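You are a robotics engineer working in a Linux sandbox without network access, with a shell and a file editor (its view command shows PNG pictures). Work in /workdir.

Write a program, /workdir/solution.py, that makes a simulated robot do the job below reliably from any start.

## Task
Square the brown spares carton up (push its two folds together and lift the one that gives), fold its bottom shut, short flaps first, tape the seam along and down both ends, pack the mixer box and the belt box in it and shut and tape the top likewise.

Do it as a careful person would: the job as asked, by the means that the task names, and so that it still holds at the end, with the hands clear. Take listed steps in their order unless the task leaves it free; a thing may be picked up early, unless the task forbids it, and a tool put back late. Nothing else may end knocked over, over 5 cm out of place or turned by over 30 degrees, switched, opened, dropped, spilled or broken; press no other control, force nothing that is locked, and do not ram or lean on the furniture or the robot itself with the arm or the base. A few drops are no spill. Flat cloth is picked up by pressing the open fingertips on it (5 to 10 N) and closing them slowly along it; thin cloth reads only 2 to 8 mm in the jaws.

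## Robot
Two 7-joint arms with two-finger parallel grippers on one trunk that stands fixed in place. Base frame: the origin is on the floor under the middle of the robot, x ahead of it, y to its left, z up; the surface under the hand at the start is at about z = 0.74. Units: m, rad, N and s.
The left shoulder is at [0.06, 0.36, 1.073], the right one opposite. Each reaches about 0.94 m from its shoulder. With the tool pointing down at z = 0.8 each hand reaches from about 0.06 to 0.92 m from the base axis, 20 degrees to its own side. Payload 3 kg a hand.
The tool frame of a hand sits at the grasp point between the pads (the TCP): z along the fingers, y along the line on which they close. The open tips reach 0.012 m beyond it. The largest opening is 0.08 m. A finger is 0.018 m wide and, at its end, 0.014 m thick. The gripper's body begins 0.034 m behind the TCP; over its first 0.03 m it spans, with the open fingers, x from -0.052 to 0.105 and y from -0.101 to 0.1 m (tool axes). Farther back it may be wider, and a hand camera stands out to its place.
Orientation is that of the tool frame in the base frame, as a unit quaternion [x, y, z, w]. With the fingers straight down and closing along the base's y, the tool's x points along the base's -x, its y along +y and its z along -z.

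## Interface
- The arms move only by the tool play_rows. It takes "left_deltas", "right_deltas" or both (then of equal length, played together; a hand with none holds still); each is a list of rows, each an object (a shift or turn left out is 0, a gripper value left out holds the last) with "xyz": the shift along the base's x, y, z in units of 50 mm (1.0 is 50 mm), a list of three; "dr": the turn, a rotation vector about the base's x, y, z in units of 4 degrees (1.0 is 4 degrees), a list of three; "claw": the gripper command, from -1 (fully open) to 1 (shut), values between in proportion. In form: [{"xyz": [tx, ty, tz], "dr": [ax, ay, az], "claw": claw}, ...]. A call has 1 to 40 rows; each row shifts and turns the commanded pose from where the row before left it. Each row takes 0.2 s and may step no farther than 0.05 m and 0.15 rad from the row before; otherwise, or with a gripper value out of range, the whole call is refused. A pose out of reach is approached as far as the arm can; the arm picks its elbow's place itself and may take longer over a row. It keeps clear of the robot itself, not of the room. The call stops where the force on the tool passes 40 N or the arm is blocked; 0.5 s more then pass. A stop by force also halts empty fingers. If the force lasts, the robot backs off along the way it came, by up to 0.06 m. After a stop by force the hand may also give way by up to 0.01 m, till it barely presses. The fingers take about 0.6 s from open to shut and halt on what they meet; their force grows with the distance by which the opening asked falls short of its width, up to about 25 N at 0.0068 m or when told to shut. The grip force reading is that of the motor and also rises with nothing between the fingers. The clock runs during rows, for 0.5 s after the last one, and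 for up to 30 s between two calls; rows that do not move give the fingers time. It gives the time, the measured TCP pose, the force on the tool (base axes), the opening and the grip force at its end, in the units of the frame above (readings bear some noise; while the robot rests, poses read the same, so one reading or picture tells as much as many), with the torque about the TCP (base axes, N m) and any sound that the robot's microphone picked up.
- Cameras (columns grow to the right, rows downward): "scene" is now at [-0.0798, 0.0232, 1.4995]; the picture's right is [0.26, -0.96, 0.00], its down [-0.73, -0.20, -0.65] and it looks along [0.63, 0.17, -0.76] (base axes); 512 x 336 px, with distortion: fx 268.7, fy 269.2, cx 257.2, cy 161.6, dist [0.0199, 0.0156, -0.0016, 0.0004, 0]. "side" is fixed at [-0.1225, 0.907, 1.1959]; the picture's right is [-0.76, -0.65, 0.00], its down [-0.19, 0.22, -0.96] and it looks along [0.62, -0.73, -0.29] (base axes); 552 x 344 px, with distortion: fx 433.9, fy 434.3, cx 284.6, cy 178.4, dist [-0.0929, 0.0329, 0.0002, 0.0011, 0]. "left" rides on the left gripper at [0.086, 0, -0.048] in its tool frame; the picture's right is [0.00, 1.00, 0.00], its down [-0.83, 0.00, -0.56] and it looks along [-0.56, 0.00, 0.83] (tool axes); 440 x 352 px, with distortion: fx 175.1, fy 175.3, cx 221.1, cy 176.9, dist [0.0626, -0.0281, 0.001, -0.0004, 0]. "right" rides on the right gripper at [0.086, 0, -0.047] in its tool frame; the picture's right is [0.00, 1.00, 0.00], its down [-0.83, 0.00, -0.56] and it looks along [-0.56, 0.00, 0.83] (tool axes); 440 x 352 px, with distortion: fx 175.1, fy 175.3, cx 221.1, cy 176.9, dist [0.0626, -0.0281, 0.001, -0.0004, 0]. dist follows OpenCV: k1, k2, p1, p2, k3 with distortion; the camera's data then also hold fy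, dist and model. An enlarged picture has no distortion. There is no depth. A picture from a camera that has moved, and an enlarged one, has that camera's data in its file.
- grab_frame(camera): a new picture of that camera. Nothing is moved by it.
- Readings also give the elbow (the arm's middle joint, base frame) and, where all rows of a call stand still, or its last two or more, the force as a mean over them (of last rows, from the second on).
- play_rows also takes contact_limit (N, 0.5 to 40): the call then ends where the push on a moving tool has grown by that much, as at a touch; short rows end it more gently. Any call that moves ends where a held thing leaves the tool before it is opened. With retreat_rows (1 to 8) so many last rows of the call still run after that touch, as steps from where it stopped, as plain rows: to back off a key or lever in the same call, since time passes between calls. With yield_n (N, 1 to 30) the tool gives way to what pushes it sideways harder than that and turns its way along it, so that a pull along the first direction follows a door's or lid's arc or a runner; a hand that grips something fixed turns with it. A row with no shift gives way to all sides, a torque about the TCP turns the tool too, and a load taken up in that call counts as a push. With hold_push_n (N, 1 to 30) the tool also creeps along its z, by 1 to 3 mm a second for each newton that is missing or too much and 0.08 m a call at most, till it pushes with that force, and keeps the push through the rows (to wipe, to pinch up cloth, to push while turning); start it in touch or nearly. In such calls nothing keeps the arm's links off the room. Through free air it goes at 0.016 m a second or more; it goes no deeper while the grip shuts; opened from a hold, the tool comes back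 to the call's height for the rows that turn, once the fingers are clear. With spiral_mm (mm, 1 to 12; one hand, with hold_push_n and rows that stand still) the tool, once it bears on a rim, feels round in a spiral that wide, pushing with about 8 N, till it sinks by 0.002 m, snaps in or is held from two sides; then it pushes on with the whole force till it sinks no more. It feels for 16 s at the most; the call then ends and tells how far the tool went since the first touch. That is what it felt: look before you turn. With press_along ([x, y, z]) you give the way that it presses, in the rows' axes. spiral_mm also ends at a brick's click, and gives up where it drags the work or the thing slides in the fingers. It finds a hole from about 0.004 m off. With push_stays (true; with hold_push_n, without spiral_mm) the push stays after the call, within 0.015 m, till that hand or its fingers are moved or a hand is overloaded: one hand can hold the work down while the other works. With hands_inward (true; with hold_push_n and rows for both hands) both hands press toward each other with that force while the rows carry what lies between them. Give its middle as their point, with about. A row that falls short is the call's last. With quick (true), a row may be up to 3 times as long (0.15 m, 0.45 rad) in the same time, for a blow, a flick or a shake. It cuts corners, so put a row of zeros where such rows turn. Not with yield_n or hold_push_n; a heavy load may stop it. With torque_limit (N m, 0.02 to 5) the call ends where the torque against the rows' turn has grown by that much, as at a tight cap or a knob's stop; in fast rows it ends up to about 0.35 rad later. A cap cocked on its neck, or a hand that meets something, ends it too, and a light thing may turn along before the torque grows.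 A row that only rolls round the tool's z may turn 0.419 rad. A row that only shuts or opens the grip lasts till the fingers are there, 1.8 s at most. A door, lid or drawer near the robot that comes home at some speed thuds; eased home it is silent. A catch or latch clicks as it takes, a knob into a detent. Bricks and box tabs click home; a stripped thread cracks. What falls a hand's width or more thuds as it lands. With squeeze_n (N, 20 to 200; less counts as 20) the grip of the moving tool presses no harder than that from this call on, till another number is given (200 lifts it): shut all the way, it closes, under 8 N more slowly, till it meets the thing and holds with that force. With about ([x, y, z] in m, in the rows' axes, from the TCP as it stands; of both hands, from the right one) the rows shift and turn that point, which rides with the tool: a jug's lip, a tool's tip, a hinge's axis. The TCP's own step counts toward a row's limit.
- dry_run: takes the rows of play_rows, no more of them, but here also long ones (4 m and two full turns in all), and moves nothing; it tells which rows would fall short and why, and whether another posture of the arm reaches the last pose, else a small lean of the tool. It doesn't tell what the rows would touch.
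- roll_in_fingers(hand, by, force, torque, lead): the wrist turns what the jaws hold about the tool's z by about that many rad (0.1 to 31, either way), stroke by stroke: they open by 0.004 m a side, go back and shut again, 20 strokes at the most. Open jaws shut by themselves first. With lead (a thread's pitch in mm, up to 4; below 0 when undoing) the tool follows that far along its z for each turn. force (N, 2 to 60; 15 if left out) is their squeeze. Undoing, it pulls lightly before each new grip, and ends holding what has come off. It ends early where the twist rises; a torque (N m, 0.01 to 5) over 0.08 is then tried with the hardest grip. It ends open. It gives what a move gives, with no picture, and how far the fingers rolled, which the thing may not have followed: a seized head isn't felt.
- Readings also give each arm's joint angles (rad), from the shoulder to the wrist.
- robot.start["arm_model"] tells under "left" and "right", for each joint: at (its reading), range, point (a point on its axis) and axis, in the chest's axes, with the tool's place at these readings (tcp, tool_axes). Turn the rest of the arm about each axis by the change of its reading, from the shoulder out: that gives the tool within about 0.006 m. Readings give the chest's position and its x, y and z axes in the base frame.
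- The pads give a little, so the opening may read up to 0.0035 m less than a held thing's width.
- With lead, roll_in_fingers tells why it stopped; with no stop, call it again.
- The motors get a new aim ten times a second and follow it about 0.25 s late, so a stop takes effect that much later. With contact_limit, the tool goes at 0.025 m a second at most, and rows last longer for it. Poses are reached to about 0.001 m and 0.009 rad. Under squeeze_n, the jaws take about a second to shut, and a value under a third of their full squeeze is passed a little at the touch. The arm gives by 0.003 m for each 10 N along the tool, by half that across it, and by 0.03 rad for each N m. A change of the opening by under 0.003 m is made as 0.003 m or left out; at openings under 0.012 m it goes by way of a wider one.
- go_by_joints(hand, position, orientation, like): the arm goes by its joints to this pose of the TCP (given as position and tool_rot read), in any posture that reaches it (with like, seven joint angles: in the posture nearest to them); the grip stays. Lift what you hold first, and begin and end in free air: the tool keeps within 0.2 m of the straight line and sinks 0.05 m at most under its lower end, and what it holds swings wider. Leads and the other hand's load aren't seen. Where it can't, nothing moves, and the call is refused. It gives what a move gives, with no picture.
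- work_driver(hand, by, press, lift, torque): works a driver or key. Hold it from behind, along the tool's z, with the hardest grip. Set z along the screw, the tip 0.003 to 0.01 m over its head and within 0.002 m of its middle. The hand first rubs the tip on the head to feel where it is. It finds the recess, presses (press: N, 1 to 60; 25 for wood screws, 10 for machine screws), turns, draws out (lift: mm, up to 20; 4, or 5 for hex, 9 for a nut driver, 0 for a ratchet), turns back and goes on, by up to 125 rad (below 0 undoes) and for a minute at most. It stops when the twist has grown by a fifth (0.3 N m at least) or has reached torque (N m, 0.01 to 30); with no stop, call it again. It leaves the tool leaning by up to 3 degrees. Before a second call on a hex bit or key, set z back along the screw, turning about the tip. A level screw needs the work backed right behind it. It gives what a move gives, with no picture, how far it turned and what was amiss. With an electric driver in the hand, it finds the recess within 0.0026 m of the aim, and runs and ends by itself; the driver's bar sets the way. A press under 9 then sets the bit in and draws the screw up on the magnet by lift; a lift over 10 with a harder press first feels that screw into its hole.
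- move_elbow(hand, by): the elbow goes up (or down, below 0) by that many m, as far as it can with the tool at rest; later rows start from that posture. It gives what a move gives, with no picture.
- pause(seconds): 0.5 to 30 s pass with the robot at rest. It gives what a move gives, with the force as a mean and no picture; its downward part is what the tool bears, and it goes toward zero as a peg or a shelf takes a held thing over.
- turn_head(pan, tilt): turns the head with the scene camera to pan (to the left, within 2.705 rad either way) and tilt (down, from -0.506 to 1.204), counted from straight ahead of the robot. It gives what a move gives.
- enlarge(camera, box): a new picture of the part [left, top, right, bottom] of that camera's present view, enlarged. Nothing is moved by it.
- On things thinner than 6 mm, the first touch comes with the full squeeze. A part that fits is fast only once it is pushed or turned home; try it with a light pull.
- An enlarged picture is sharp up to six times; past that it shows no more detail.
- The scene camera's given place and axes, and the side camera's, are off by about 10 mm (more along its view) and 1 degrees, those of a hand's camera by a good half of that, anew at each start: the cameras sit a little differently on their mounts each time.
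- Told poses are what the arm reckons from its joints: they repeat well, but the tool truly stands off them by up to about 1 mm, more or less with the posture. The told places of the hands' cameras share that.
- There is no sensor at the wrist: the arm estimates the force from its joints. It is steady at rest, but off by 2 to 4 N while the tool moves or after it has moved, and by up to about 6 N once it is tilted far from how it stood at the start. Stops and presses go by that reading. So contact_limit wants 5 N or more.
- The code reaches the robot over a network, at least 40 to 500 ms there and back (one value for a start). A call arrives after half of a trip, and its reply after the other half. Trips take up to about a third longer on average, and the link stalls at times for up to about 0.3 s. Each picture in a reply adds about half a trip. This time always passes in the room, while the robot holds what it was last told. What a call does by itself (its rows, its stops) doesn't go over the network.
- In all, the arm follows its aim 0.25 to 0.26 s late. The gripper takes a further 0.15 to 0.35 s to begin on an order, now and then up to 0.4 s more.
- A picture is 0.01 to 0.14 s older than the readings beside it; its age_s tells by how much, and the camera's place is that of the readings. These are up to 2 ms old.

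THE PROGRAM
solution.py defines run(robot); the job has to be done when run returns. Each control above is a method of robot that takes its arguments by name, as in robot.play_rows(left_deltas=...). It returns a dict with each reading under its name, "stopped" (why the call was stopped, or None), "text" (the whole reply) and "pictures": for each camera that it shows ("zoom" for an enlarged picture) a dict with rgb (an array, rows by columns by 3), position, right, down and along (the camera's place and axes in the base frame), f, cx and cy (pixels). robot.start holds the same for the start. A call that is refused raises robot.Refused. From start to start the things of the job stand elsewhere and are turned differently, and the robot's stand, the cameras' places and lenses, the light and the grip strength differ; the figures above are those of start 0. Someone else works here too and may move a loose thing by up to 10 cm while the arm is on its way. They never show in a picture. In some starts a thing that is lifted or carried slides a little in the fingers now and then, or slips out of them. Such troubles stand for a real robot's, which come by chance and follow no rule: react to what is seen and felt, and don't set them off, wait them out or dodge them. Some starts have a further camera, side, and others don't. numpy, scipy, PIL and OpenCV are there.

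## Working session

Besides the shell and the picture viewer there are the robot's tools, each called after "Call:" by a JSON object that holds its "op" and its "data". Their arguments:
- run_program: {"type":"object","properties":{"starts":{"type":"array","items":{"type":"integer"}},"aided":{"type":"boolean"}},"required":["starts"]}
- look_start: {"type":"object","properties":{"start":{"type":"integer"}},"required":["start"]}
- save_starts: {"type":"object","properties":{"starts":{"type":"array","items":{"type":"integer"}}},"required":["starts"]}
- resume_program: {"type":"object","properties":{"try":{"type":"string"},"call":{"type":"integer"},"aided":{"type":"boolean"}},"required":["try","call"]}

Start 0 reads:
time_s: 0.0
left_position: [0.5066, 0.283, 1.0593]
left_tool_rot: [0.001, 1.0, 0.001, 0.002]
left_force: [0.0, 0.0, 0.0]
left_wrist_torque: [0.0, 0.0, 0.0]
left_finger_gap: 0.0802
left_finger_force: 0.1
left_joint angles: [0.07, -0.272, 0.096, 2.4, 0.028, 1.011, 0.147]
left_elbow: [0.0536, 0.3521, 1.399]
right_position: [0.5197, -0.1277, 0.9888]
right_tool_rot: [0.001, 1.0, 0.0, 0.0]
right_force: [0.0, 0.0, 0.0]
right_wrist_torque: [0.0, 0.0, 0.0]
right_finger_gap: 0.0802
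right_finger_force: 0.1
right_joint angles: [0.38, 0.007, 0.087, 2.286, -0.002, 0.846, 0.469]
right_elbow: [0.1358, -0.322, 1.3879]
chest position: [-0.0001, -0.0001, 1.0732]
chest axes: [[1.0, -0.0004, 0.0], [0.0004, 1.0, 0.0], [0.0, 0.0, 1.0]]
head pan, tilt: [0.269, 0.862]
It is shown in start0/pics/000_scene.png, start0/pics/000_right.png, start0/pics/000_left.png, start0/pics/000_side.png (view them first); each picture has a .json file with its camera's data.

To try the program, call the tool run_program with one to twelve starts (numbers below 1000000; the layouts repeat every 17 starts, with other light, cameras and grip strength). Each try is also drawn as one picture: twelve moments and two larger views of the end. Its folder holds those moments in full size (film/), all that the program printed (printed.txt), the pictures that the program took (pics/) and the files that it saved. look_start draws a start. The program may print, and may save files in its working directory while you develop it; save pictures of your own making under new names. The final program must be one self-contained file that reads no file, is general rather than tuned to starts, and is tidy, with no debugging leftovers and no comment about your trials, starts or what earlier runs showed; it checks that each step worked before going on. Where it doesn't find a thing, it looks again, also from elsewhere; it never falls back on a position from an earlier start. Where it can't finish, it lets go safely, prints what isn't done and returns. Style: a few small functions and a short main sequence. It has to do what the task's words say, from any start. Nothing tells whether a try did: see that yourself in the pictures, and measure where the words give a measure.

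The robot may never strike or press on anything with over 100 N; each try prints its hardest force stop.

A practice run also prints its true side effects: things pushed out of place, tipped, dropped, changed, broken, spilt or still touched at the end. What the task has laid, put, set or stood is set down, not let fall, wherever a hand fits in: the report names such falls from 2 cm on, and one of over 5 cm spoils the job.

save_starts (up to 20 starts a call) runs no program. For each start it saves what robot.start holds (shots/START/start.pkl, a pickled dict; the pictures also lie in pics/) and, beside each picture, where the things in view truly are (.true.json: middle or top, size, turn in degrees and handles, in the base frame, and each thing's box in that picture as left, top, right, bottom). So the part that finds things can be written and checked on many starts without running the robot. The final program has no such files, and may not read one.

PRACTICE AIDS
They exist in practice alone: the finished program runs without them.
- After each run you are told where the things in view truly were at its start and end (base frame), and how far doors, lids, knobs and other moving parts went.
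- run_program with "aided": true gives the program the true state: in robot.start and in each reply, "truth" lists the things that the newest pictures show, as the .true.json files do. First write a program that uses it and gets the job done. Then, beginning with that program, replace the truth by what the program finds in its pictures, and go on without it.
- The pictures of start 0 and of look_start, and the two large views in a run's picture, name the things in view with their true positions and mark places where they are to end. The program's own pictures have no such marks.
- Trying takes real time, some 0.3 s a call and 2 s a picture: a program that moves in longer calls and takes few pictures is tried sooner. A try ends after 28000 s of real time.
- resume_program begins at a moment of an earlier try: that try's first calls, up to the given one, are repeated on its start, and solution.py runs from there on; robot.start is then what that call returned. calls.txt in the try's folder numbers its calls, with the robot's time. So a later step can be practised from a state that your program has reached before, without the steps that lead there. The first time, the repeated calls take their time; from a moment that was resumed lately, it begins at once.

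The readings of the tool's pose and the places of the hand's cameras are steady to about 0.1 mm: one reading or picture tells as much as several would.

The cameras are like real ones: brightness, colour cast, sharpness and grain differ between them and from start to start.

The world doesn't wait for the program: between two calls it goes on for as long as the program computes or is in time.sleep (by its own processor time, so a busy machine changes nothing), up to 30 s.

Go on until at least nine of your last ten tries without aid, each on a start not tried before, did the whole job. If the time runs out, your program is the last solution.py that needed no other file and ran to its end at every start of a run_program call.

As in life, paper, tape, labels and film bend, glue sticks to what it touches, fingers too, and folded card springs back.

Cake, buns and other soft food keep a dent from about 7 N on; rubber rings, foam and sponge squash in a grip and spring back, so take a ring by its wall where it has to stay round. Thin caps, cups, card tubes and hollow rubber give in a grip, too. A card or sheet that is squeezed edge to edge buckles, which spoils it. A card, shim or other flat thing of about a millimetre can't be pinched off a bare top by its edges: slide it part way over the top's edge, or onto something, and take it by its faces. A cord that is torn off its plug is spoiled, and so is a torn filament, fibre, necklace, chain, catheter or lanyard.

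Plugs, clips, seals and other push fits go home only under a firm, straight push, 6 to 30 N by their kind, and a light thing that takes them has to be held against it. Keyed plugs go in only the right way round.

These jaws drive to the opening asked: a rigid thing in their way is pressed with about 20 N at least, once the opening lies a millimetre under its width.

```bash
cd /workdir; ls -laR . | head -60; cat start0/pics/*.json; nproc; free -g; python3 -V
```

```text
.:
total 16
drwxr-xr-x  4 agent agent 4096 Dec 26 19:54 .
drwxr-xr-x 22 root  root  4096 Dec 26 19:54 ..
drwxr-xr-x  2 agent agent 4096 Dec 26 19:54 pics
drwxr-xr-x  3 agent agent 4096 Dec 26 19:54 start0

./pics:
total 8
drwxr-xr-x 2 agent agent 4096 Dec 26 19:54 .
drwxr-xr-x 4 agent agent 4096 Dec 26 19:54 ..

./start0:
total 12
drwxr-xr-x 3 agent agent 4096 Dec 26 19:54 .
drwxr-xr-x 4 agent agent 4096 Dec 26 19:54 ..
drwxr-xr-x 2 agent agent 4096 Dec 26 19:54 pics

./start0/pics:
total 1060
drwxr-xr-x 2 agent agent   4096 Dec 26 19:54 .
drwxr-xr-x 3 agent agent   4096 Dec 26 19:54 ..
-rw-r--r-- 1 agent agent    272 Jan  1  1970 000_left.json
-rw-r--r-- 1 agent agent 259679 Jan  1  1970 000_left.png
-rw-r--r-- 1 agent agent    273 Jan  1  1970 000_right.json
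-rw-r--r-- 1 agent agent 216045 Jan  1  1970 000_right.png
-rw-r--r-- 1 agent agent    277 Jan  1  1970 000_scene.json
-rw-r--r-- 1 agent agent 282231 Jan  1  1970 000_scene.png
-rw-r--r-- 1 agent agent    276 Jan  1  1970 000_side.json
-rw-r--r-- 1 agent agent 296701 Jan  1  1970 000_side.png
{"position": [0.422, 0.2827, 1.1068], "right": [-0.0011, 1.0, 0.0007], "down": [0.8254, 0.0005, 0.5645], "along": [0.5645, 0.0012, -0.8255], "f": 175.1, "cx": 221.1, "cy": 176.9, "fy": 175.3, "dist": [0.0626, -0.0281, 0.001, -0.0004, 0], "model": "radial", "age_s": 0.038}{"position": [0.4339, -0.1271, 1.0359], "right": [-0.0019, 1.0, -0.0009], "down": [0.8272, 0.0021, 0.562], "along": [0.562, 0.0003, -0.8272], "f": 175.1, "cx": 221.1, "cy": 176.9, "fy": 175.3, "dist": [0.0626, -0.0281, 0.001, -0.0004, 0], "model": "radial", "age_s": 0.029}{"position": [-0.0798, 0.0232, 1.4995], "right": [0.2647, -0.9643, 0.0], "down": [-0.7326, -0.2011, -0.6503], "along": [0.6271, 0.1721, -0.7597], "f": 268.7, "cx": 257.2, "cy": 161.6, "fy": 269.2, "dist": [0.0199, 0.0156, -0.0016, 0.0004, 0], "model": "radial", "age_s": 0.039}{"position": [-0.1225, 0.907, 1.1959], "right": [-0.7595, -0.6505, 0.0], "down": [-0.1909, 0.2228, -0.956], "along": [0.6219, -0.7261, -0.2934], "f": 433.9, "cx": 284.6, "cy": 178.4, "fy": 434.3, "dist": [-0.0929, 0.0329, 0.0002, 0.0011, 0], "model": "radial", "age_s": 0.016}2
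               total        used        free      shared  buff/cache   available
Mem:               3           0           3           0           0           3
Swap:              0           0           0
Python 3.13.15
```

View /workdir/start0/pics/000_scene.png

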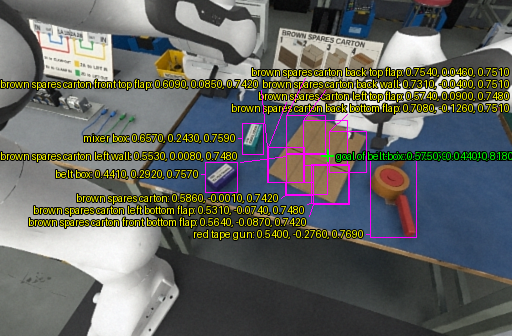

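View /workdir/start0/pics/000_side.png

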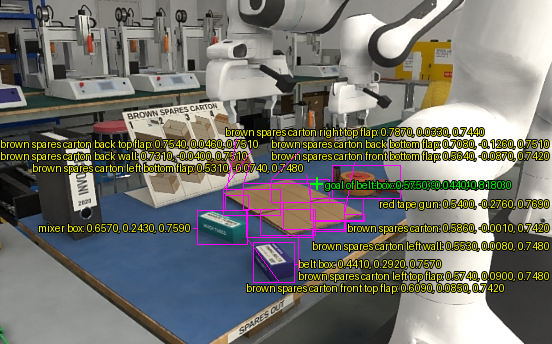

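View /workdir/start0/pics/000_left.png

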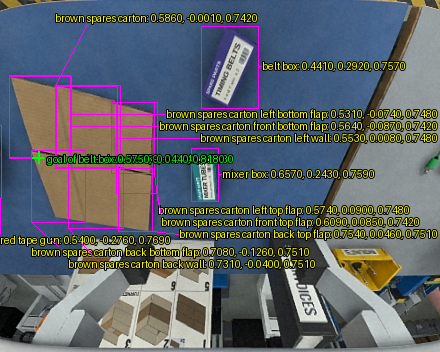

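View /workdir/start0/pics/000_right.png

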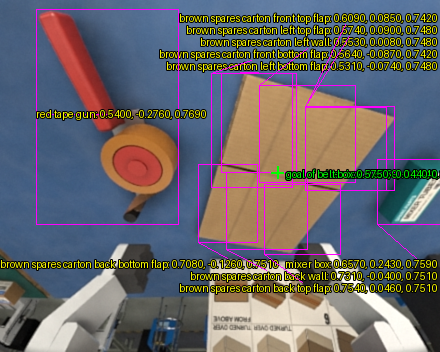

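Call:
{"op": "save_starts", "data": {"starts": [0,1,2,3,4,5,6,7,8,9,10,11,12,13,14,15,16]}}

```text
shots/0: start.pkl, pics/000_scene.true.json, pics/000_right.true.json, pics/000_left.true.json, pics/000_side.true.json
shots/1: start.pkl, pics/000_scene.true.json, pics/000_right.true.json, pics/000_left.true.json, pics/000_side.true.json
shots/2: start.pkl, pics/000_scene.true.json, pics/000_right.true.json, pics/000_left.true.json, pics/000_side.true.json
shots/3: start.pkl, pics/000_scene.true.json, pics/000_right.true.json, pics/000_left.true.json, pics/000_side.true.json
shots/4: start.pkl, pics/000_scene.true.json, pics/000_right.true.json, pics/000_left.true.json, pics/000_side.true.json
shots/5: start.pkl, pics/000_scene.true.json, pics/000_right.true.json, pics/000_left.true.json, pics/000_side.true.json
shots/6: start.pkl, pics/000_scene.true.json, pics/000_right.true.json, pics/000_left.true.json, pics/000_side.true.json
shots/7: start.pkl, pics/000_scene.true.json, pics/000_right.true.json, pics/000_left.true.json, pics/000_side.true.json
shots/8: start.pkl, pics/000_scene.true.json, pics/000_right.true.json, pics/000_left.true.json, pics/000_side.true.json
shots/9: start.pkl, pics/000_scene.true.json, pics/000_right.true.json, pics/000_left.true.json, pics/000_side.true.json
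shots/10: start.pkl, pics/000_scene.true.json, pics/000_right.true.json, pics/000_left.true.json, pics/000_side.true.json
shots/11: start.pkl, pics/000_scene.true.json, pics/000_right.true.json, pics/000_left.true.json, pics/000_side.true.json
shots/12: start.pkl, pics/000_scene.true.json, pics/000_right.true.json, pics/000_left.true.json, pics/000_side.true.json
shots/13: start.pkl, pics/000_scene.true.json, pics/000_right.true.json, pics/000_left.true.json, pics/000_side.true.json
shots/14: start.pkl, pics/000_scene.true.json, pics/000_right.true.json, pics/000_left.true.json, pics/000_side.true.json
shots/15: start.pkl, pics/000_scene.true.json, pics/000_right.true.json, pics/000_left.true.json, pics/000_side.true.json
shots/16: start.pkl, pics/000_scene.true.json, pics/000_right.true.json, pics/000_left.true.json, pics/000_side.true.json
```

```bash
cd /workdir; ls -R shots/0; cat shots/0/pics/000_scene.true.json; echo; python3 -c "
import pickle
s=pickle.load(open('shots/0/start.pkl','rb'))
for k,v in s.items():
    if k=='pictures':
        for c,p in v.items(): print(c,{a:(b.shape if a=='rgb' else b) for a,b in p.items()})
    else: print(k,repr(v))
"; pip list 2>/dev/null
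```

```text
shots/0:
pics
start.pkl

shots/0/pics:
000_left.json
000_left.png
000_left.true.json
000_right.json
000_right.png
000_right.true.json
000_scene.json
000_scene.png
000_scene.true.json
000_side.json
000_side.png
000_side.true.json
{"time_s": 0.0, "things": [{"name": "brown spares carton", "centre": [0.586, -0.001, 0.742], "size": [0.22, 0.101, 0.004], "yaw": -15.0, "tilt": 0, "foot_top_z": [0.74, 0.743], "box": [285, 182, 313, 195]}, {"name": "mixer box", "centre": [0.657, 0.243, 0.759], "size": [0.13, 0.05, 0.038], "yaw": -178.0, "tilt": 0, "foot_top_z": [0.74, 0.778], "box": [242, 123, 263, 154]}, {"name": "brown spares carton inside", "top": [0.575, -0.044, 0.818], "size": [0.208, 0.138], "yaw": -15.0}, {"name": "belt box", "centre": [0.441, 0.292, 0.757], "size": [0.1, 0.054, 0.034], "yaw": 155.0, "tilt": 0, "foot_top_z": [0.74, 0.774], "box": [205, 162, 237, 192]}, {"name": "brown spares carton left bottom flap", "centre": [0.531, -0.074, 0.748], "handles": [[0.546, -0.109, 0.749]], "moves": "turns", "axis": [0.97, -0.26, 0.03], "pivot": [0.541, -0.037, 0.748], "now": 0.0, "shut_open": [90.0, 0.0], "box": [311, 164, 348, 203]}, {"name": "brown spares carton front bottom flap", "centre": [0.564, -0.087, 0.742], "handles": [[0.521, -0.107, 0.742]], "moves": "turns", "axis": [-0.97, 0.26, 0.0], "pivot": [0.573, -0.05, 0.742], "now": 0.0, "shut_open": [90.0, 0.0], "box": [313, 164, 349, 204]}, {"name": "red tape gun", "centre": [0.54, -0.276, 0.769], "size": [0.307, 0.125, 0.058], "yaw": 8.0, "tilt": 0, "foot_top_z": [0.74, 0.798], "handles": [[0.45, -0.306, 0.769]], "box": [370, 153, 416, 237]}, {"name": "brown spares carton left wall", "centre": [0.553, 0.008, 0.748], "moves": "turns", "axis": [-0.26, -0.97, 0.0], "pivot": [0.625, -0.011, 0.749], "now": 2.0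, "shut_open": [90.0, 0.0], "box": [286, 154, 327, 194]}, {"name": "brown spares carton back bottom flap", "centre": [0.708, -0.126, 0.751], "handles": [[0.735, -0.163, 0.751]], "moves": "turns", "axis": [0.97, -0.26, 0.0], "pivot": [0.718, -0.089, 0.751], "now": 0.0, "shut_open": [90.0, 0.0], "box": [329, 131, 366, 172]}, {"name": "brown spares carton left top flap", "centre": [0.574, 0.09, 0.748], "handles": [[0.582, 0.119, 0.748]], "moves": "turns", "axis": [-0.97, 0.26, -0.03], "pivot": [0.565, 0.053, 0.748], "now": 0.0, "shut_open": [90.0, 0.0], "box": [268, 147, 304, 182]}, {"name": "brown spares carton back wall", "centre": [0.731, -0.04, 0.751], "moves": "turns", "axis": [-0.26, -0.97, 0.0], "pivot": [0.838, -0.068, 0.749], "now": 178.0, "shut_open": [90.0, 0.0], "box": [303, 120, 347, 165]}, {"name": "brown spares carton front top flap", "centre": [0.609, 0.085, 0.742], "handles": [[0.617, 0.113, 0.742]], "moves": "turns", "axis": [0.97, -0.26, 0.0], "pivot": [0.6, 0.048, 0.742], "now": 0.0, "shut_open": [90.0, 0.0], "box": [267, 147, 303, 182]}, {"name": "brown spares carton back top flap", "centre": [0.754, 0.046, 0.751], "handles": [[0.762, 0.075, 0.751]], "moves": "turns", "axis": [-0.97, 0.26, 0.0], "pivot": [0.744, 0.009, 0.751], "now": 0.0, "shut_open": [90.0, 0.0], "box": [286, 115, 325, 153]}, {"name": "brown spares carton right top flap", "centre": [0.787, 0.033, 0.744], "handles": [[0.795, 0.062, 0.744]], "moves": "turns", "axis": [0.97, -0.26, 0.03], "pivot": [0.777, -0.004, 0.744], "now": -0.0, "shut_open": [90.0, 0.0]}]}
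stopped None
text 'time_s: 0.0\nleft_position: [0.5066, 0.283, 1.0593]\nleft_tool_rot: [0.001, 1.0, 0.001, 0.002]\nleft_force: [0.0, 0.0, 0.0]\nleft_wrist_torque: [0.0, 0.0, 0.0]\nleft_finger_gap: 0.0802\nleft_finger_force: 0.1\nleft_joint angles: [0.07, -0.272, 0.096, 2.4, 0.028, 1.011, 0.147]\nleft_elbow: [0.0536, 0.3521, 1.399]\nright_position: [0.5197, -0.1277, 0.9888]\nright_tool_rot: [0.001, 1.0, 0.0, 0.0]\nright_force: [0.0, 0.0, 0.0]\nright_wrist_torque: [0.0, 0.0, 0.0]\nright_finger_gap: 0.0802\nright_finger_force: 0.1\nright_joint angles: [0.38, 0.007, 0.087, 2.286, -0.002, 0.846, 0.469]\nright_elbow: [0.1358, -0.322, 1.3879]\nchest position: [-0.0001, -0.0001, 1.0732]\nchest axes: [[1.0, -0.0004, 0.0], [0.0004, 1.0, 0.0], [0.0, 0.0, 1.0]]\nhead pan, tilt: [0.269, 0.862]'
time_s 0.0
left_position [0.5066, 0.283, 1.0593]
left_tool_rot [0.001, 1.0, 0.001, 0.002]
left_force [0.0, 0.0, 0.0]
left_wrist_torque [0.0, 0.0, 0.0]
left_finger_gap 0.0802
left_finger_force 0.1
left_joint angles [0.07, -0.272, 0.096, 2.4, 0.028, 1.011, 0.147]
left_elbow [0.0536, 0.3521, 1.399]
right_position [0.5197, -0.1277, 0.9888]
right_tool_rot [0.001, 1.0, 0.0, 0.0]
right_force [0.0, 0.0, 0.0]
right_wrist_torque [0.0, 0.0, 0.0]
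right_finger_gap 0.0802
right_finger_force 0.1
right_joint angles [0.38, 0.007, 0.087, 2.286, -0.002, 0.846, 0.469]
right_elbow [0.1358, -0.322, 1.3879]
chest position [-0.0001, -0.0001, 1.0732]
chest axes [[1.0, -0.0004, 0.0], [0.0004, 1.0, 0.0], [0.0, 0.0, 1.0]]
head pan, tilt [0.269, 0.862]
scene {'position': array([-0.0798,  0.0232,  1.4995]), 'right': array([ 0.2647, -0.9643,  0.    ]), 'down': array([-0.7326, -0.2011, -0.6503]), 'along': array([ 0.6271,  0.1721, -0.7597]), 'f': 268.7, 'cx': 257.2, 'cy': 161.6, 'fy': 269.2, 'dist': array([ 0.0199,  0.0156, -0.0016,  0.0004,  0.    ]), 'model': 'radial', 'age_s': 0.039, 'rgb': (336, 512, 3)}
right {'position': array([ 0.4339, -0.1271,  1.0359]), 'right': array([-1.9e-03,  1.0e+00, -9.0e-04]), 'down': array([0.8272, 0.0021, 0.562 ]), 'along': array([ 5.620e-01,  3.000e-04, -8.272e-01]), 'f': 175.1, 'cx': 221.1, 'cy': 176.9, 'fy': 175.3, 'dist': array([ 0.0626, -0.0281,  0.001 , -0.0004,  0.    ]), 'model': 'radial', 'age_s': 0.029, 'rgb': (352, 440, 3)}
left {'position': array([0.422 , 0.2827, 1.1068]), 'right': array([-1.1e-03,  1.0e+00,  7.0e-04]), 'down': array([8.254e-01, 5.000e-04, 5.645e-01]), 'along': array([ 0.5645,  0.0012, -0.8255]), 'f': 175.1, 'cx': 221.1, 'cy': 176.9, 'fy': 175.3, 'dist': array([ 0.0626, -0.0281,  0.001 , -0.0004,  0.    ]), 'model': 'radial', 'age_s': 0.038, 'rgb': (352, 440, 3)}
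side {'position': array([-0.1225,  0.907 ,  1.1959]), 'right': array([-0.7595, -0.6505,  0.    ]), 'down': array([-0.1909,  0.2228, -0.956 ]), 'along': array([ 0.6219, -0.7261, -0.2934]), 'f': 433.9, 'cx': 284.6, 'cy': 178.4, 'fy': 434.3, 'dist': array([-0.0929,  0.0329,  0.0002,  0.0011,  0.    ]), 'model': 'radial', 'age_s': 0.016, 'rgb': (344, 552, 3)}
arm_model {'left': {'at': [0.06999, -0.27157, 0.09652, 2.39913, 0.02845, 1.01055, 0.14661], 'range': [[-2.86234, 2.86234], [-1.72788, 1.72788], [-2.86234, 2.86234], [0.10472, 3.03687], [-2.86234, 2.86234], [-0.57596, 3.12414], [-3.64774, 2.07694]], 'point': [[0.06, 0.36, 0.0], [0.06, 0.36, 0.0], [-0.0246, 0.3659, 0.3044], [0.0538, 0.3525, 0.3264], [0.4189, 0.2959, 0.1932], [0.4189, 0.2959, 0.1932], [0.5062, 0.2831, 0.0864]], 'axis': [[0.0, 0.0, -1.0], [0.0699, 0.9976, 0.0], [0.2676, -0.0188, -0.9633], [0.1622, 0.9864, 0.0258], [-0.8394, 0.1241, 0.5292], [0.1473, 0.9891, 0.0017], [-0.0028, -0.0013, 1.0]], 'slides': [False, False, False, False, False, False, False], 'tcp': [0.5065, 0.2832, -0.0136], 'tool_axes': [[-1.0, 0.0012, -0.0028], [0.0012, 1.0, 0.0013], [0.0028, 0.0013, -1.0]]}, 'right': {'at': [0.38083, 0.00785, 0.08762, 2.2869, -0.00105, 0.84718, 0.46984], 'range': [[-2.86234, 2.86234], [-1.72788, 1.72788], [-2.86234, 2.86234], [0.10472, 3.03687], [-2.86234, 2.86234], [-0.57596, 3.12414], [-3.64774, 2.07694]], 'point': [[0.06, -0.36, 0.0], [0.06, -0.36, 0.0], [0.0623, -0.3591, 0.316], [0.1359, -0.3218, 0.3153], [0.4413, -0.1671, 0.1228], [0.4413, -0.1671, 0.1228], [0.5198, -0.1273, 0.0158]], 'axis': [[0.0, 0.0, 1.0], [-0.3718, 0.9283, 0.0], [0.0072, 0.0029, 1.0], [-0.4516, 0.8922, 0.0007], [0.6683, 0.3388, -0.6623], [-0.4522, 0.8919, -0.0001], [-0.0002, -0.0002, -1.0]], 'slides': [False, False, False, False, False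, False, False], 'tcp': [0.5197, -0.1273, -0.0842], 'tool_axes': [[-1.0, 0.0005, 0.0002], [0.0005, 1.0, -0.0002], [-0.0002, -0.0002, -1.0]]}}
```

```bash
cd /workdir; python3 -c "
import numpy, scipy, cv2, PIL; print(numpy.__version__, scipy.__version__, cv2.__version__, PIL.__version__)
for m in ['matplotlib','mujoco','sklearn','torch','skimage','numba']:
    try: __import__(m); print(m,'ok')
    except Exception as e: print(m,'no')
"; which gcc g++ cc
python3 - <<'E'
import json,glob
for i in range(17):
    T={}
    for c in ['scene','left','right','side']:
        for t in json.load(open(f'shots/{i}/pics/000_{c}.true.json'))['things']: T[t['name']]=t
    print(i)
    for n,t in T.items():
        if 'flap' in n or 'wall' in n: continue
        print('   ',n,t.get('centre',t.get('top')),t.get('size'),t.get('yaw'),t.get('handles',''))
E
python3 - <<'E'
import pickle,cv2,numpy as np
for cam in ['scene']:
  ims=[pickle.load(open(f'/workdir/shots/{i}/start.pkl','rb'))['pictures'][cam]['rgb'] for i in range(17)]
  print([im.shape for im in ims])
  ims=[cv2.resize(im,(512,336)) for im in ims]+[np.zeros((336,512,3),np.uint8)]
  cv2.imwrite('/workdir/pics/all_a.png',np.vstack([np.hstack(ims[r*3:r*3+3]) for r in range(3)])[...,::-1])
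  cv2.imwrite('/workdir/pics/all_b.png',np.vstack([np.hstack(ims[r*3:r*3+3]) for r in range(3,6)])[...,::-1])
E
```

```text
2.3.5 1.16.1 4.12.0 12.3.0
matplotlib no
mujoco ok
sklearn no
torch no
skimage no
numba no
0
    brown spares carton [0.586, -0.001, 0.742] [0.22, 0.101, 0.004] -15.0 
    mixer box [0.657, 0.243, 0.759] [0.13, 0.05, 0.038] -178.0 
    brown spares carton inside [0.575, -0.044, 0.818] [0.208, 0.138] -15.0 
    belt box [0.441, 0.292, 0.757] [0.1, 0.054, 0.034] 155.0 
    red tape gun [0.54, -0.276, 0.769] [0.307, 0.125, 0.058] 8.0 [[0.45, -0.306, 0.769]]
1
    brown spares carton [0.585, -0.035, 0.742] [0.22, 0.101, 0.004] -90.0 
    mixer box [0.559, 0.243, 0.759] [0.13, 0.05, 0.038] 63.0 
    brown spares carton inside [0.54, -0.035, 0.818] [0.208, 0.138] -90.0 
    belt box [0.736, 0.246, 0.757] [0.1, 0.054, 0.034] 80.0 
    red tape gun [0.619, -0.436, 0.769] [0.307, 0.125, 0.058] 10.0 [[0.53, -0.47, 0.769]]
2
    brown spares carton [0.646, 0.01, 0.742] [0.22, 0.101, 0.004] -83.0 
    mixer box [0.466, 0.143, 0.759] [0.13, 0.05, 0.038] 94.0 
    brown spares carton inside [0.602, 0.004, 0.818] [0.208, 0.138] -83.0 
    belt box [0.589, 0.247, 0.757] [0.1, 0.054, 0.034] 57.0 
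    red tape gun [0.666, -0.377, 0.769] [0.307, 0.125, 0.058] 24.0 [[0.587, -0.43, 0.769]]
3
    brown spares carton [0.571, -0.13, 0.742] [0.22, 0.101, 0.004] -109.0 
    mixer box [0.491, 0.123, 0.759] [0.13, 0.05, 0.038] 168.0 
    brown spares carton inside [0.529, -0.115, 0.818] [0.208, 0.138] -109.0 
    belt box [0.689, 0.076, 0.757] [0.1, 0.054, 0.034] 16.0 
    red tape gun [0.572, -0.57, 0.769] [0.307, 0.125, 0.058] 22.0 [[0.492, -0.621, 0.769]]
    invoice binder [0.99, 0.33, 0.865] [0.078, 0.2, 0.25] -90.0 
    leaflet [0.972, -0.223, 0.873] [0.42, 0.193, 0.265] -98.0 
4
    brown spares carton [0.598, -0.133, 0.742] [0.22, 0.101, 0.004] -72.0 
    mixer box [0.596, 0.202, 0.759] [0.13, 0.05, 0.038] 153.0 
    brown spares carton inside [0.556, -0.147, 0.818] [0.208, 0.138] -72.0 
    belt box [0.501, 0.07, 0.757] [0.1, 0.054, 0.034] 49.0 
    red tape gun [0.622, -0.508, 0.769] [0.307, 0.125, 0.058] -9.0 [[0.527, -0.511, 0.769]]
    leaflet [0.942, -0.167, 0.873] [0.42, 0.193, 0.265] -93.0 
5
    brown spares carton [0.67, -0.103, 0.742] [0.22, 0.101, 0.004] -73.0 
    mixer box [0.697, 0.177, 0.759] [0.13, 0.05, 0.038] -11.0 
    brown spares carton inside [0.627, -0.116, 0.818] [0.208, 0.138] -73.0 
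    belt box [0.55, 0.224, 0.757] [0.1, 0.054, 0.034] -42.0 
    red tape gun [0.604, -0.45, 0.769] [0.307, 0.125, 0.058] 0.0 [[0.511, -0.467, 0.769]]
6
    brown spares carton [0.585, -0.135, 0.742] [0.22, 0.101, 0.004] -90.0 
    mixer box [0.672, 0.179, 0.759] [0.13, 0.05, 0.038] 172.0 
    brown spares carton inside [0.54, -0.135, 0.818] [0.208, 0.138] -90.0 
    belt box [0.48, 0.047, 0.757] [0.1, 0.054, 0.034] 154.0 
    red tape gun [0.619, -0.536, 0.769] [0.307, 0.125, 0.058] 10.0 [[0.53, -0.57, 0.769]]
7
    brown spares carton [0.531, -0.117, 0.742] [0.22, 0.101, 0.004] -73.0 
    mixer box [0.404, 0.101, 0.759] [0.13, 0.05, 0.038] -134.0 
    brown spares carton inside [0.488, -0.13, 0.818] [0.208, 0.138] -73.0 
    belt box [0.589, 0.101, 0.757] [0.1, 0.054, 0.034] 107.0 
    invoice binder [0.94, 0.33, 0.865] [0.078, 0.2, 0.25] -90.0 
8
    brown spares carton [0.65, 0.036, 0.742] [0.22, 0.101, 0.004] -68.0 
    mixer box [0.525, 0.244, 0.759] [0.13, 0.05, 0.038] 154.0 
    brown spares carton inside [0.609, 0.019, 0.818] [0.208, 0.138] -68.0 
    belt box [0.713, 0.261, 0.757] [0.1, 0.054, 0.034] -93.0 
    red tape gun [0.656, -0.404, 0.769] [0.307, 0.125, 0.058] -13.0 [[0.561, -0.399, 0.769]]
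9
    brown spares carton [0.428, -0.067, 0.742] [0.22, 0.101, 0.004] -80.0 
    mixer box [0.647, 0.173, 0.759] [0.13, 0.05, 0.038] 5.0 
    brown spares carton inside [0.384, -0.075, 0.818] [0.208, 0.138] -80.0 
    belt box [0.475, 0.134, 0.757] [0.1, 0.054, 0.034] 120.0 
    red tape gun [0.521, -0.449, 0.769] [0.307, 0.125, 0.058] 34.0 [[0.453, -0.515, 0.769]]
    invoice binder [0.94, 0.43, 0.865] [0.078, 0.2, 0.25] -90.0 
    leaflet [0.871, -0.038, 0.873] [0.42, 0.193, 0.265] -103.0 
10
    brown spares carton [0.548, -0.145, 0.742] [0.22, 0.101, 0.004] -88.0 
    mixer box [0.529, 0.219, 0.759] [0.13, 0.05, 0.038] -85.0 
    brown spares carton inside [0.503, -0.146, 0.818] [0.208, 0.138] -88.0 
    belt box [0.662, 0.083, 0.757] [0.1, 0.054, 0.034] -141.0 
    red tape gun [0.636, -0.519, 0.769] [0.307, 0.125, 0.058] 35.0 [[0.569, -0.586, 0.769]]
11
    mixer box [0.477, 0.205, 0.759] [0.13, 0.05, 0.038] 45.0 
    brown spares carton inside [0.312, -0.062, 0.818] [0.208, 0.138] -78.0 
    belt box [0.535, 0.069, 0.757] [0.1, 0.054, 0.034] 44.0 
    invoice binder [0.89, 0.33, 0.865] [0.078, 0.2, 0.25] -90.0 
    red tape gun [0.572, -0.541, 0.769] [0.307, 0.125, 0.058] 19.0 [[0.489, -0.587, 0.769]]
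    leaflet [0.876, -0.18, 0.873] [0.42, 0.193, 0.265] -74.0 
12
    brown spares carton [0.531, -0.146, 0.742] [0.22, 0.101, 0.004] -90.0 
    mixer box [0.371, 0.059, 0.759] [0.13, 0.05, 0.038] 103.0 
    brown spares carton inside [0.487, -0.146, 0.818] [0.208, 0.138] -90.0 
    belt box [0.551, 0.077, 0.757] [0.1, 0.054, 0.034] 134.0 
    red tape gun [0.583, -0.531, 0.769] [0.307, 0.125, 0.058] 6.0 [[0.492, -0.558, 0.769]]
    invoice binder [0.89, 0.33, 0.865] [0.078, 0.2, 0.25] -90.0 
13
    brown spares carton [0.599, -0.154, 0.742] [0.22, 0.101, 0.004] -80.0 
    mixer box [0.665, 0.068, 0.759] [0.13, 0.05, 0.038] -23.0 
    brown spares carton inside [0.555, -0.162, 0.818] [0.208, 0.138] -80.0 
    belt box [0.795, -0.121, 0.757] [0.1, 0.054, 0.034] -169.0 
    red tape gun [0.692, -0.549, 0.769] [0.307, 0.125, 0.058] 9.0 [[0.602, -0.58, 0.769]]
14
    brown spares carton [0.374, -0.119, 0.742] [0.22, 0.101, 0.004] -94.0 
    mixer box [0.304, 0.115, 0.759] [0.13, 0.05, 0.038] -85.0 
    brown spares carton inside [0.33, -0.116, 0.818] [0.208, 0.138] -94.0 
    belt box [0.557, 0.059, 0.757] [0.1, 0.054, 0.034] 164.0 
    red tape gun [0.486, -0.48, 0.769] [0.307, 0.125, 0.058] 23.0 [[0.407, -0.532, 0.769]]
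    leaflet [0.845, -0.136, 0.873] [0.42, 0.193, 0.265] -87.0 
    invoice binder [0.89, 0.33, 0.865] [0.078, 0.2, 0.25] -90.0 
15
    brown spares carton [0.655, -0.071, 0.742] [0.22, 0.101, 0.004] -115.0 
    mixer box [0.491, 0.149, 0.759] [0.13, 0.05, 0.038] -90.0 
    brown spares carton inside [0.615, -0.052, 0.818] [0.208, 0.138] -115.0 
    belt box [0.634, 0.227, 0.757] [0.1, 0.054, 0.034] 101.0 
    red tape gun [0.579, -0.526, 0.769] [0.307, 0.125, 0.058] 26.0 [[0.503, -0.583, 0.769]]
16
    brown spares carton [0.428, -0.118, 0.742] [0.22, 0.101, 0.004] -111.0 
    mixer box [0.328, 0.16, 0.759] [0.13, 0.05, 0.038] -162.0 
    brown spares carton inside [0.387, -0.102, 0.818] [0.208, 0.138] -111.0 
    belt box [0.546, 0.086, 0.757] [0.1, 0.054, 0.034] -157.0 
    invoice binder [0.84, 0.33, 0.865] [0.078, 0.2, 0.25] -90.0 
    leaflet [0.844, -0.114, 0.873] [0.42, 0.193, 0.265] -89.0 
    red tape gun [0.407, -0.505, 0.769] [0.307, 0.125, 0.058] 22.0 [[0.327, -0.555, 0.769]]
[(336, 512, 3), (336, 512, 3), (336, 512, 3), (336, 512, 3), (336, 512, 3), (336, 512, 3), (336, 512, 3), (336, 512, 3), (336, 512, 3), (336, 512, 3), (336, 512, 3), (336, 512, 3), (336, 512, 3), (336, 512, 3), (336, 512, 3), (336, 512, 3), (336, 512, 3)]which: no gcc in (/usr/local/sbin:/usr/local/bin:/usr/sbin:/usr/bin:/sbin:/bin)
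which: no g++ in (/usr/local/sbin:/usr/local/bin:/usr/sbin:/usr/bin:/sbin:/bin)
which: no cc in (/usr/local/sbin:/usr/local/bin:/usr/sbin:/usr/bin:/sbin:/bin)
```

View /workdir/pics/all_a.png

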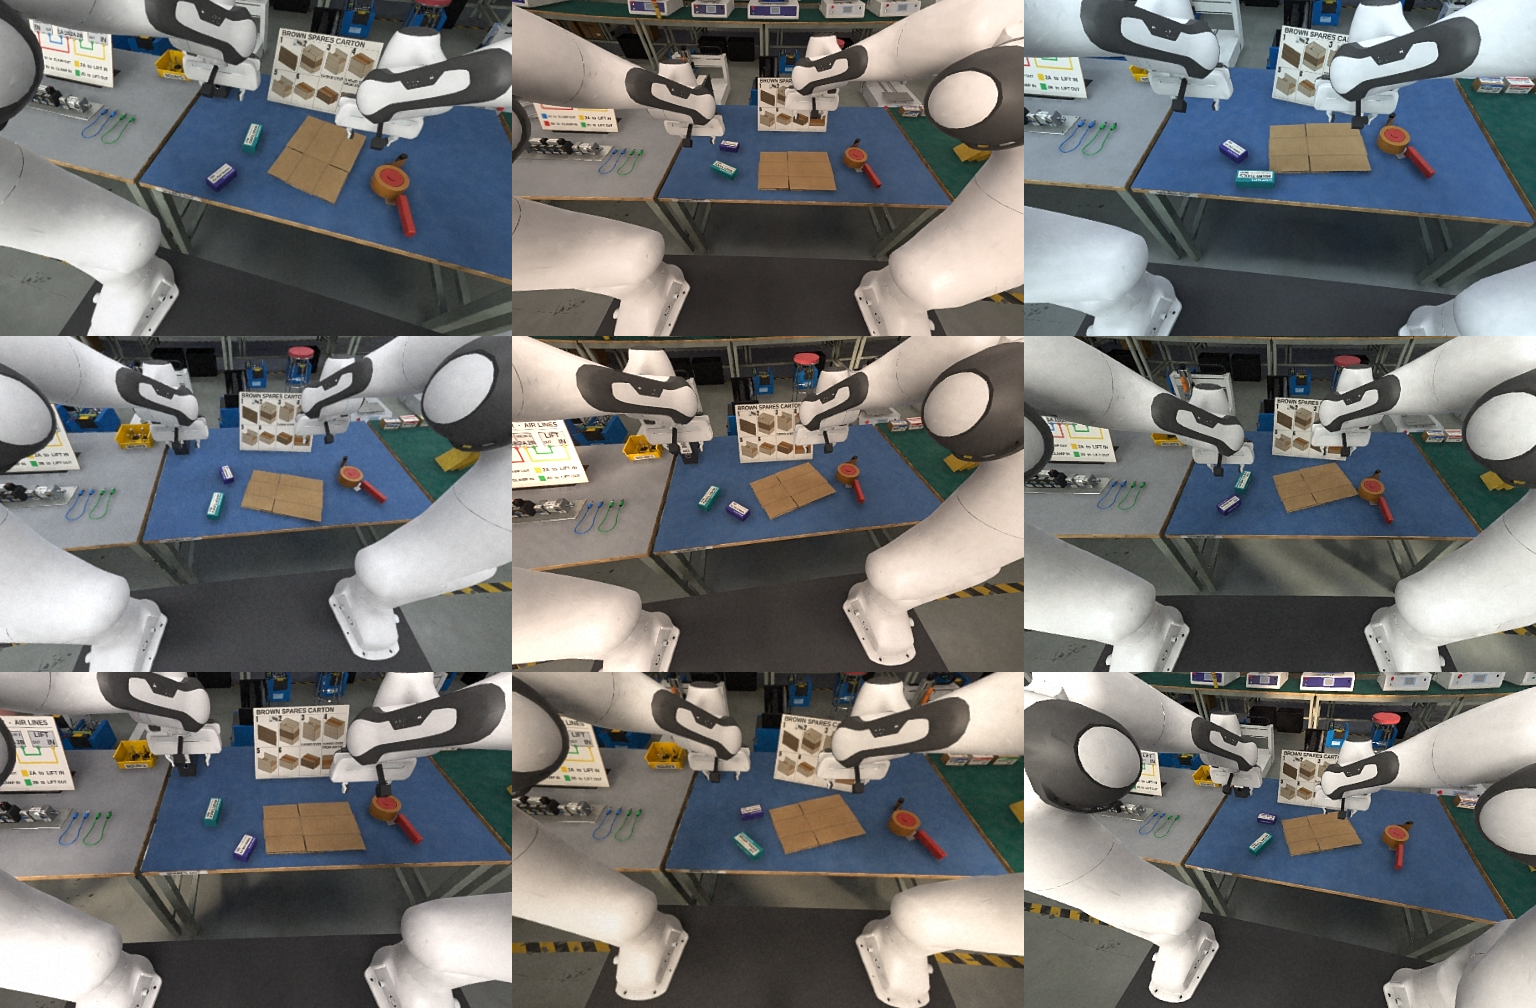

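View /workdir/pics/all_b.png

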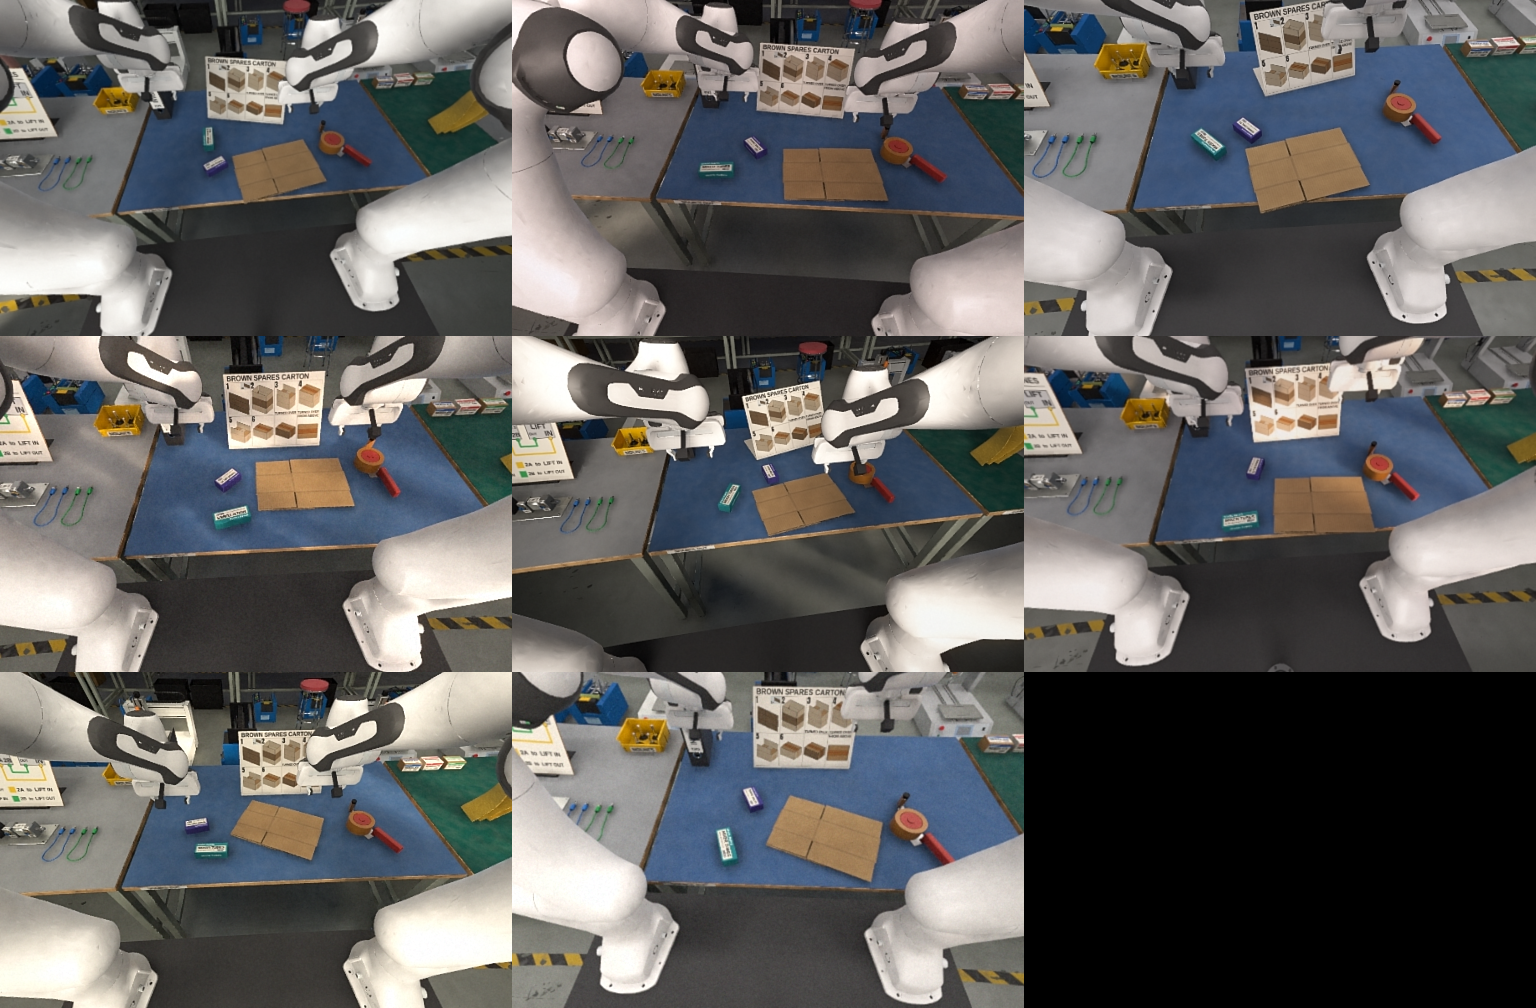

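```bash
cd /workdir; cat > lib0.py <<'E'
import numpy as np, cv2, json
from scipy.spatial.transform import Rotation as Rot

def frame(z, y):
    z=np.array(z,float); z/=np.linalg.norm(z)
    y=np.array(y,float); y-=z*(y@z); y/=np.linalg.norm(y)
    return np.column_stack([np.cross(y,z),y,z])

class Bot:
    def __init__(s, robot):
        s.r=robot; s.last=robot.start
    def pose(s,h):
        return np.array(s.last[h+'_position']), Rot.from_quat(s.last[h+'_tool_rot']).as_matrix()
    def go(s,h,p,R=None,claw=None,step=0.04,**kw):
        p0,R0=s.pose(h)
        if R is None: R=R0
        d=np.array(p)-p0; rv=Rot.from_matrix(R@R0.T).as_rotvec()
        n=int(max(1,np.ceil(np.linalg.norm(d)/step),np.ceil(np.linalg.norm(rv)/0.13)))
        row={'xyz':(d/n/0.05).tolist(),'dr':(np.degrees(rv)/n/4).tolist()}
        if claw is not None: row['claw']=claw
        while n>0:
            k=min(n,40); n-=k
            s.last=s.r.play_rows(**{h+'_deltas':[row]*k},**kw)
            if s.last['stopped']: print('STOP',s.last['stopped']); break
        return s.last
E
cat > solution.py <<'E'
exec(open('/workdir/lib0.py').read()) if False else None
E
cat lib0.py > solution.py; cat >> solution.py <<'E'

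def run(robot):
    b=Bot(robot)
    print(json.dumps(robot.start.get('truth')))
    print([m for m in dir(robot) if not m.startswith('_')])
    r=b.go('right',[0.55,-0.44,1.0])
    print(r['text']); print(r.keys(), r.get('pictures',{}).keys())
    r=b.go('left',[0.45,0.4,1.05])
    r=robot.grab_frame(camera='scene'); print(r['text'])
    r=robot.enlarge(camera='scene',box=[240,70,330,140]); print(r['text'])
    r=robot.grab_frame(camera='right')
    r=b.go('right',[0.66,-0.43,0.92])
    r=robot.grab_frame(camera='right')
    r=robot.enlarge(camera='right',box=[110,0,330,176])
    r=robot.enlarge(camera='right',box=[110,100,330,276])
    r=robot.grab_frame(camera='side')
    r=b.go('right',[0.7,-0.1,1.0],frame([1,0,0.0],[0,1,0]))
    r=robot.grab_frame(camera='right')
    r=b.go('right',[0.7,-0.1,0.98],frame([1,0,-1.0],[0,1,0]))
    r=robot.grab_frame(camera='right')
E
```

```text
(no output)
```

Call:
{"op": "run_program", "data": {"starts": [1], "aided": true}}

```text
start 1: the program ran to its end; ended at 21 s after 14 calls; force stops 0; side effects: none; picture: runs/002_start1/film.png
truly, at the start (base frame, m): brown spares carton middle [0.585, -0.035, 0.742], turned -90.0 degrees; mixer box middle [0.559, 0.243, 0.759], turned 63.0 degrees; brown spares carton inside top [0.54, -0.035, 0.818], turned -90.0 degrees; belt box middle [0.736, 0.246, 0.757], turned 80.0 degrees; brown spares carton back wall middle [0.585, -0.185, 0.751], turned to 178.0 degrees (shut 90.0, open 0.0); brown spares carton back top flap middle [0.674, -0.185, 0.751], turned to 0.0 degrees (shut 90.0, open 0.0); brown spares carton right wall middle [0.585, -0.22, 0.744], turned to 2.0 degrees (shut 90.0, open 0.0); brown spares carton right top flap middle [0.67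, -0.22, 0.744], turned to -0.0 degrees (shut 90.0, open 0.0); brown spares carton back bottom flap middle [0.496, -0.185, 0.751], turned to 0.0 degrees (shut 90.0, open 0.0); brown spares carton front top flap middle [0.674, -0.035, 0.742], turned to 0.0 degrees (shut 90.0, open 0.0); brown spares carton left wall middle [0.585, 0.0, 0.748], turned to 2.0 degrees (shut 90.0, open 0.0); brown spares carton right bottom flap middle [0.5, -0.22, 0.744], turned to -0.0 degrees (shut 90.0, open 0.0); brown spares carton left top flap middle [0.67, 0.0, 0.748], turned to 0.0 degrees (shut 90.0, open 0.0); brown spares carton front bottom flap middle [0.496, -0.035, 0.742], turned to 0.0 degrees (shut 90.0, open 0.0); brown spares carton left bottom flap middle [0.5, 0.0, 0.748], turned to 0.0 degrees (shut 90.0, open 0.0); red tape gun middle [0.619, -0.436, 0.769], turned 10.0 degrees
truly, at the end (base frame, m): brown spares carton middle [0.585, -0.035, 0.742], turned -90.0 degrees; mixer box middle [0.559, 0.243, 0.759], turned 63.0 degrees; brown spares carton inside top [0.54, -0.035, 0.818], turned -90.0 degrees; belt box middle [0.736, 0.246, 0.757], turned 80.0 degrees; brown spares carton back top flap middle [0.674, -0.185, 0.751], turned to 0.0 degrees (shut 90.0, open 0.0); brown spares carton front top flap middle [0.674, -0.035, 0.742], turned to 0.0 degrees (shut 90.0, open 0.0); brown spares carton left top flap middle [0.67, 0.0, 0.748], turned to 0.0 degrees (shut 90.0, open 0.0); brown spares carton right top flap middle [0.67, -0.22, 0.744], turned to -0.0 degrees (shut 90.0, open 0.0); brown spares carton back wall middle [0.585, -0.185, 0.751], turned to 178.0 degrees (shut 90.0, open 0.0); brown spares carton left wall middle [0.585, 0.0, 0.748],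 turned to 2.0 degrees (shut 90.0, open 0.0); brown spares carton right wall middle [0.585, -0.22, 0.744], turned to 2.0 degrees (shut 90.0, open 0.0); brown spares carton back bottom flap middle [0.496, -0.185, 0.751], turned to 0.0 degrees (shut 90.0, open 0.0); brown spares carton front bottom flap middle [0.496, -0.035, 0.742], turned to 0.0 degrees (shut 90.0, open 0.0); brown spares carton left bottom flap middle [0.5, 0.0, 0.748], turned to 0.0 degrees (shut 90.0, open 0.0); leaflet middle [0.999, -0.11, 0.873], turned -90.0 degrees; brown spares carton right bottom flap middle [0.5, -0.22, 0.744], turned to -0.0 degrees (shut 90.0, open 0.0)
truly, parts that move: brown spares carton back wall turns from 90 (shut) to 0 (open) degrees: 178 at the start, 178 to 178 on the way, 178 at the end; brown spares carton back top flap turns from 90 (shut) to 0 (open) degrees: 0 at the start, 0 to 0 on the way, 0 at the end; brown spares carton right wall turns from 90 (shut) to 0 (open) degrees: 2 at the start, 2 to 2 on the way, 2 at the end; brown spares carton right top flap turns from 90 (shut) to 0 (open) degrees: -0 at the start, -0 to -0 on the way, -0 at the end; brown spares carton back bottom flap turns from 90 (shut) to 0 (open) degrees: 0 at the start, 0 to 0 on the way, 0 at the end; brown spares carton front top flap turns from 90 (shut) to 0 (open) degrees: 0 at the start, 0 to 0 on the way, 0 at the end; brown spares carton left wall turns from 90 (shut) to 0 (open) degrees: 2 at the start, 2 to 2 on the way, 2 at the end; brown spares carton right bottom flap turns from 90 (shut) to 0 (open) degrees: -0 at the start, -0 to -0 on the way, -0 at the end
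.0, "shut_open": [90.0, 0.0]}, {"name": "brown spares carton right bottom flap", "centre": [0.5, -0.22, 0.744], "handles": [[0.47, -0.196, 0.744]], "moves": "turns", "axis": [0.0, 1.0, -0.03], "pivot": [0.538, -0.22, 0.744], "now": -0.0, "shut_open": [90.0, 0.0]}, {"name": "brown spares carton left top flap", "centre": [0.67, 0.0, 0.748], "handles": [[0.7, 0.0, 0.748]], "moves": "turns", "axis": [0.0, 1.0, -0.03], "pivot": [0.632, 0.0, 0.748], "now": 0.0, "shut_open": [90.0, 0.0]}, {"name": "brown spares carton front bottom flap", "centre": [0.496, -0.035, 0.742], "handles": [[0.466, 0.0, 0.742]], "moves": "turns", "axis": [0.0, 1.0, 0.0], "pivot": [0.534, -0.035, 0.742], "now": 0.0, "shut_open": [90.0, 0.0]}, {"name": "brown spares carton left bottom flap", "centre": [0.5, 0.0, 0.748], "handles": [[0.47, -0.024, 0.749]], "moves": "turns", "axis": [0.0, -1.0, 0.03], "pivot": [0.538, 0.0, 0.748], "now": 0.0, "shut_open": [90.0, 0.0]}, {"name": "red tape gun", "centre": [0.619, -0.436, 0.769], "size": [0.307, 0.125, 0.058], "yaw": 10.0, "tilt": 0, "foot_top_z": [0.74, 0.798], "handles": [[0.53, -0.47, 0.769]]}]
['Refused', 'start']
time_s: 3.1
left_position: [0.4896, 0.2837, 1.0074]
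left_tool_rot: [0.002, 1.0, 0.001, -0.001]
left_force: [0.0, -0.5, 1.5]
left_wrist_torque: [0.12, 0.05, -0.1]
left_finger_gap: 0.0799
left_finger_force: 0.1
left_joint angles: [0.075, -0.25, 0.099, 2.522, 0.031, 0.871, 0.148]
left_elbow: [0.0611, 0.3519, 1.3991]
right_position: [0.5509, -0.4387, 1.0002]
right_tool_rot: [0.001, 1.0, 0.0, 0.0]
right_force: [-0.4, -0.8, 0.8]
right_wrist_torque: [0.25, -0.23, 0.04]
right_finger_gap: 0.0799
right_finger_force: 0.0
right_joint angles: [0.026, -0.063, -0.185, 2.339, -0.014, 0.864, -0.147]
right_elbow: [0.1221, -0.374, 1.3931]
right joints allow a turn about the tool's z of: [2.094, -3.491]
chest position: [0.0001, -0.0, 1.0731]
chest axes: [[1.0, 0.0, 0.0], [0.0, 1.0, 0.0], [0.0, 0.0, 1.0]]
head pan, tilt: [0.033, 0.815]
dict_keys(['stopped', 'text', 'time_s', 'left_position', 'left_tool_rot', 'left_force', 'left_wrist_torque', 'left_finger_gap', 'left_finger_force', 'left_joint angles', 'left_elbow', 'right_position', 'right_tool_rot', 'right_force', 'right_wrist_torque', 'right_finger_gap', 'right_finger_force', 'right_joint angles', 'right_elbow', "right joints allow a turn about the tool's z of", 'chest position', 'chest axes', 'head pan, tilt', 'truth', 'pictures']) dict_keys([])
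taken
4.80 times; it has an f, cx and cy of its own
```

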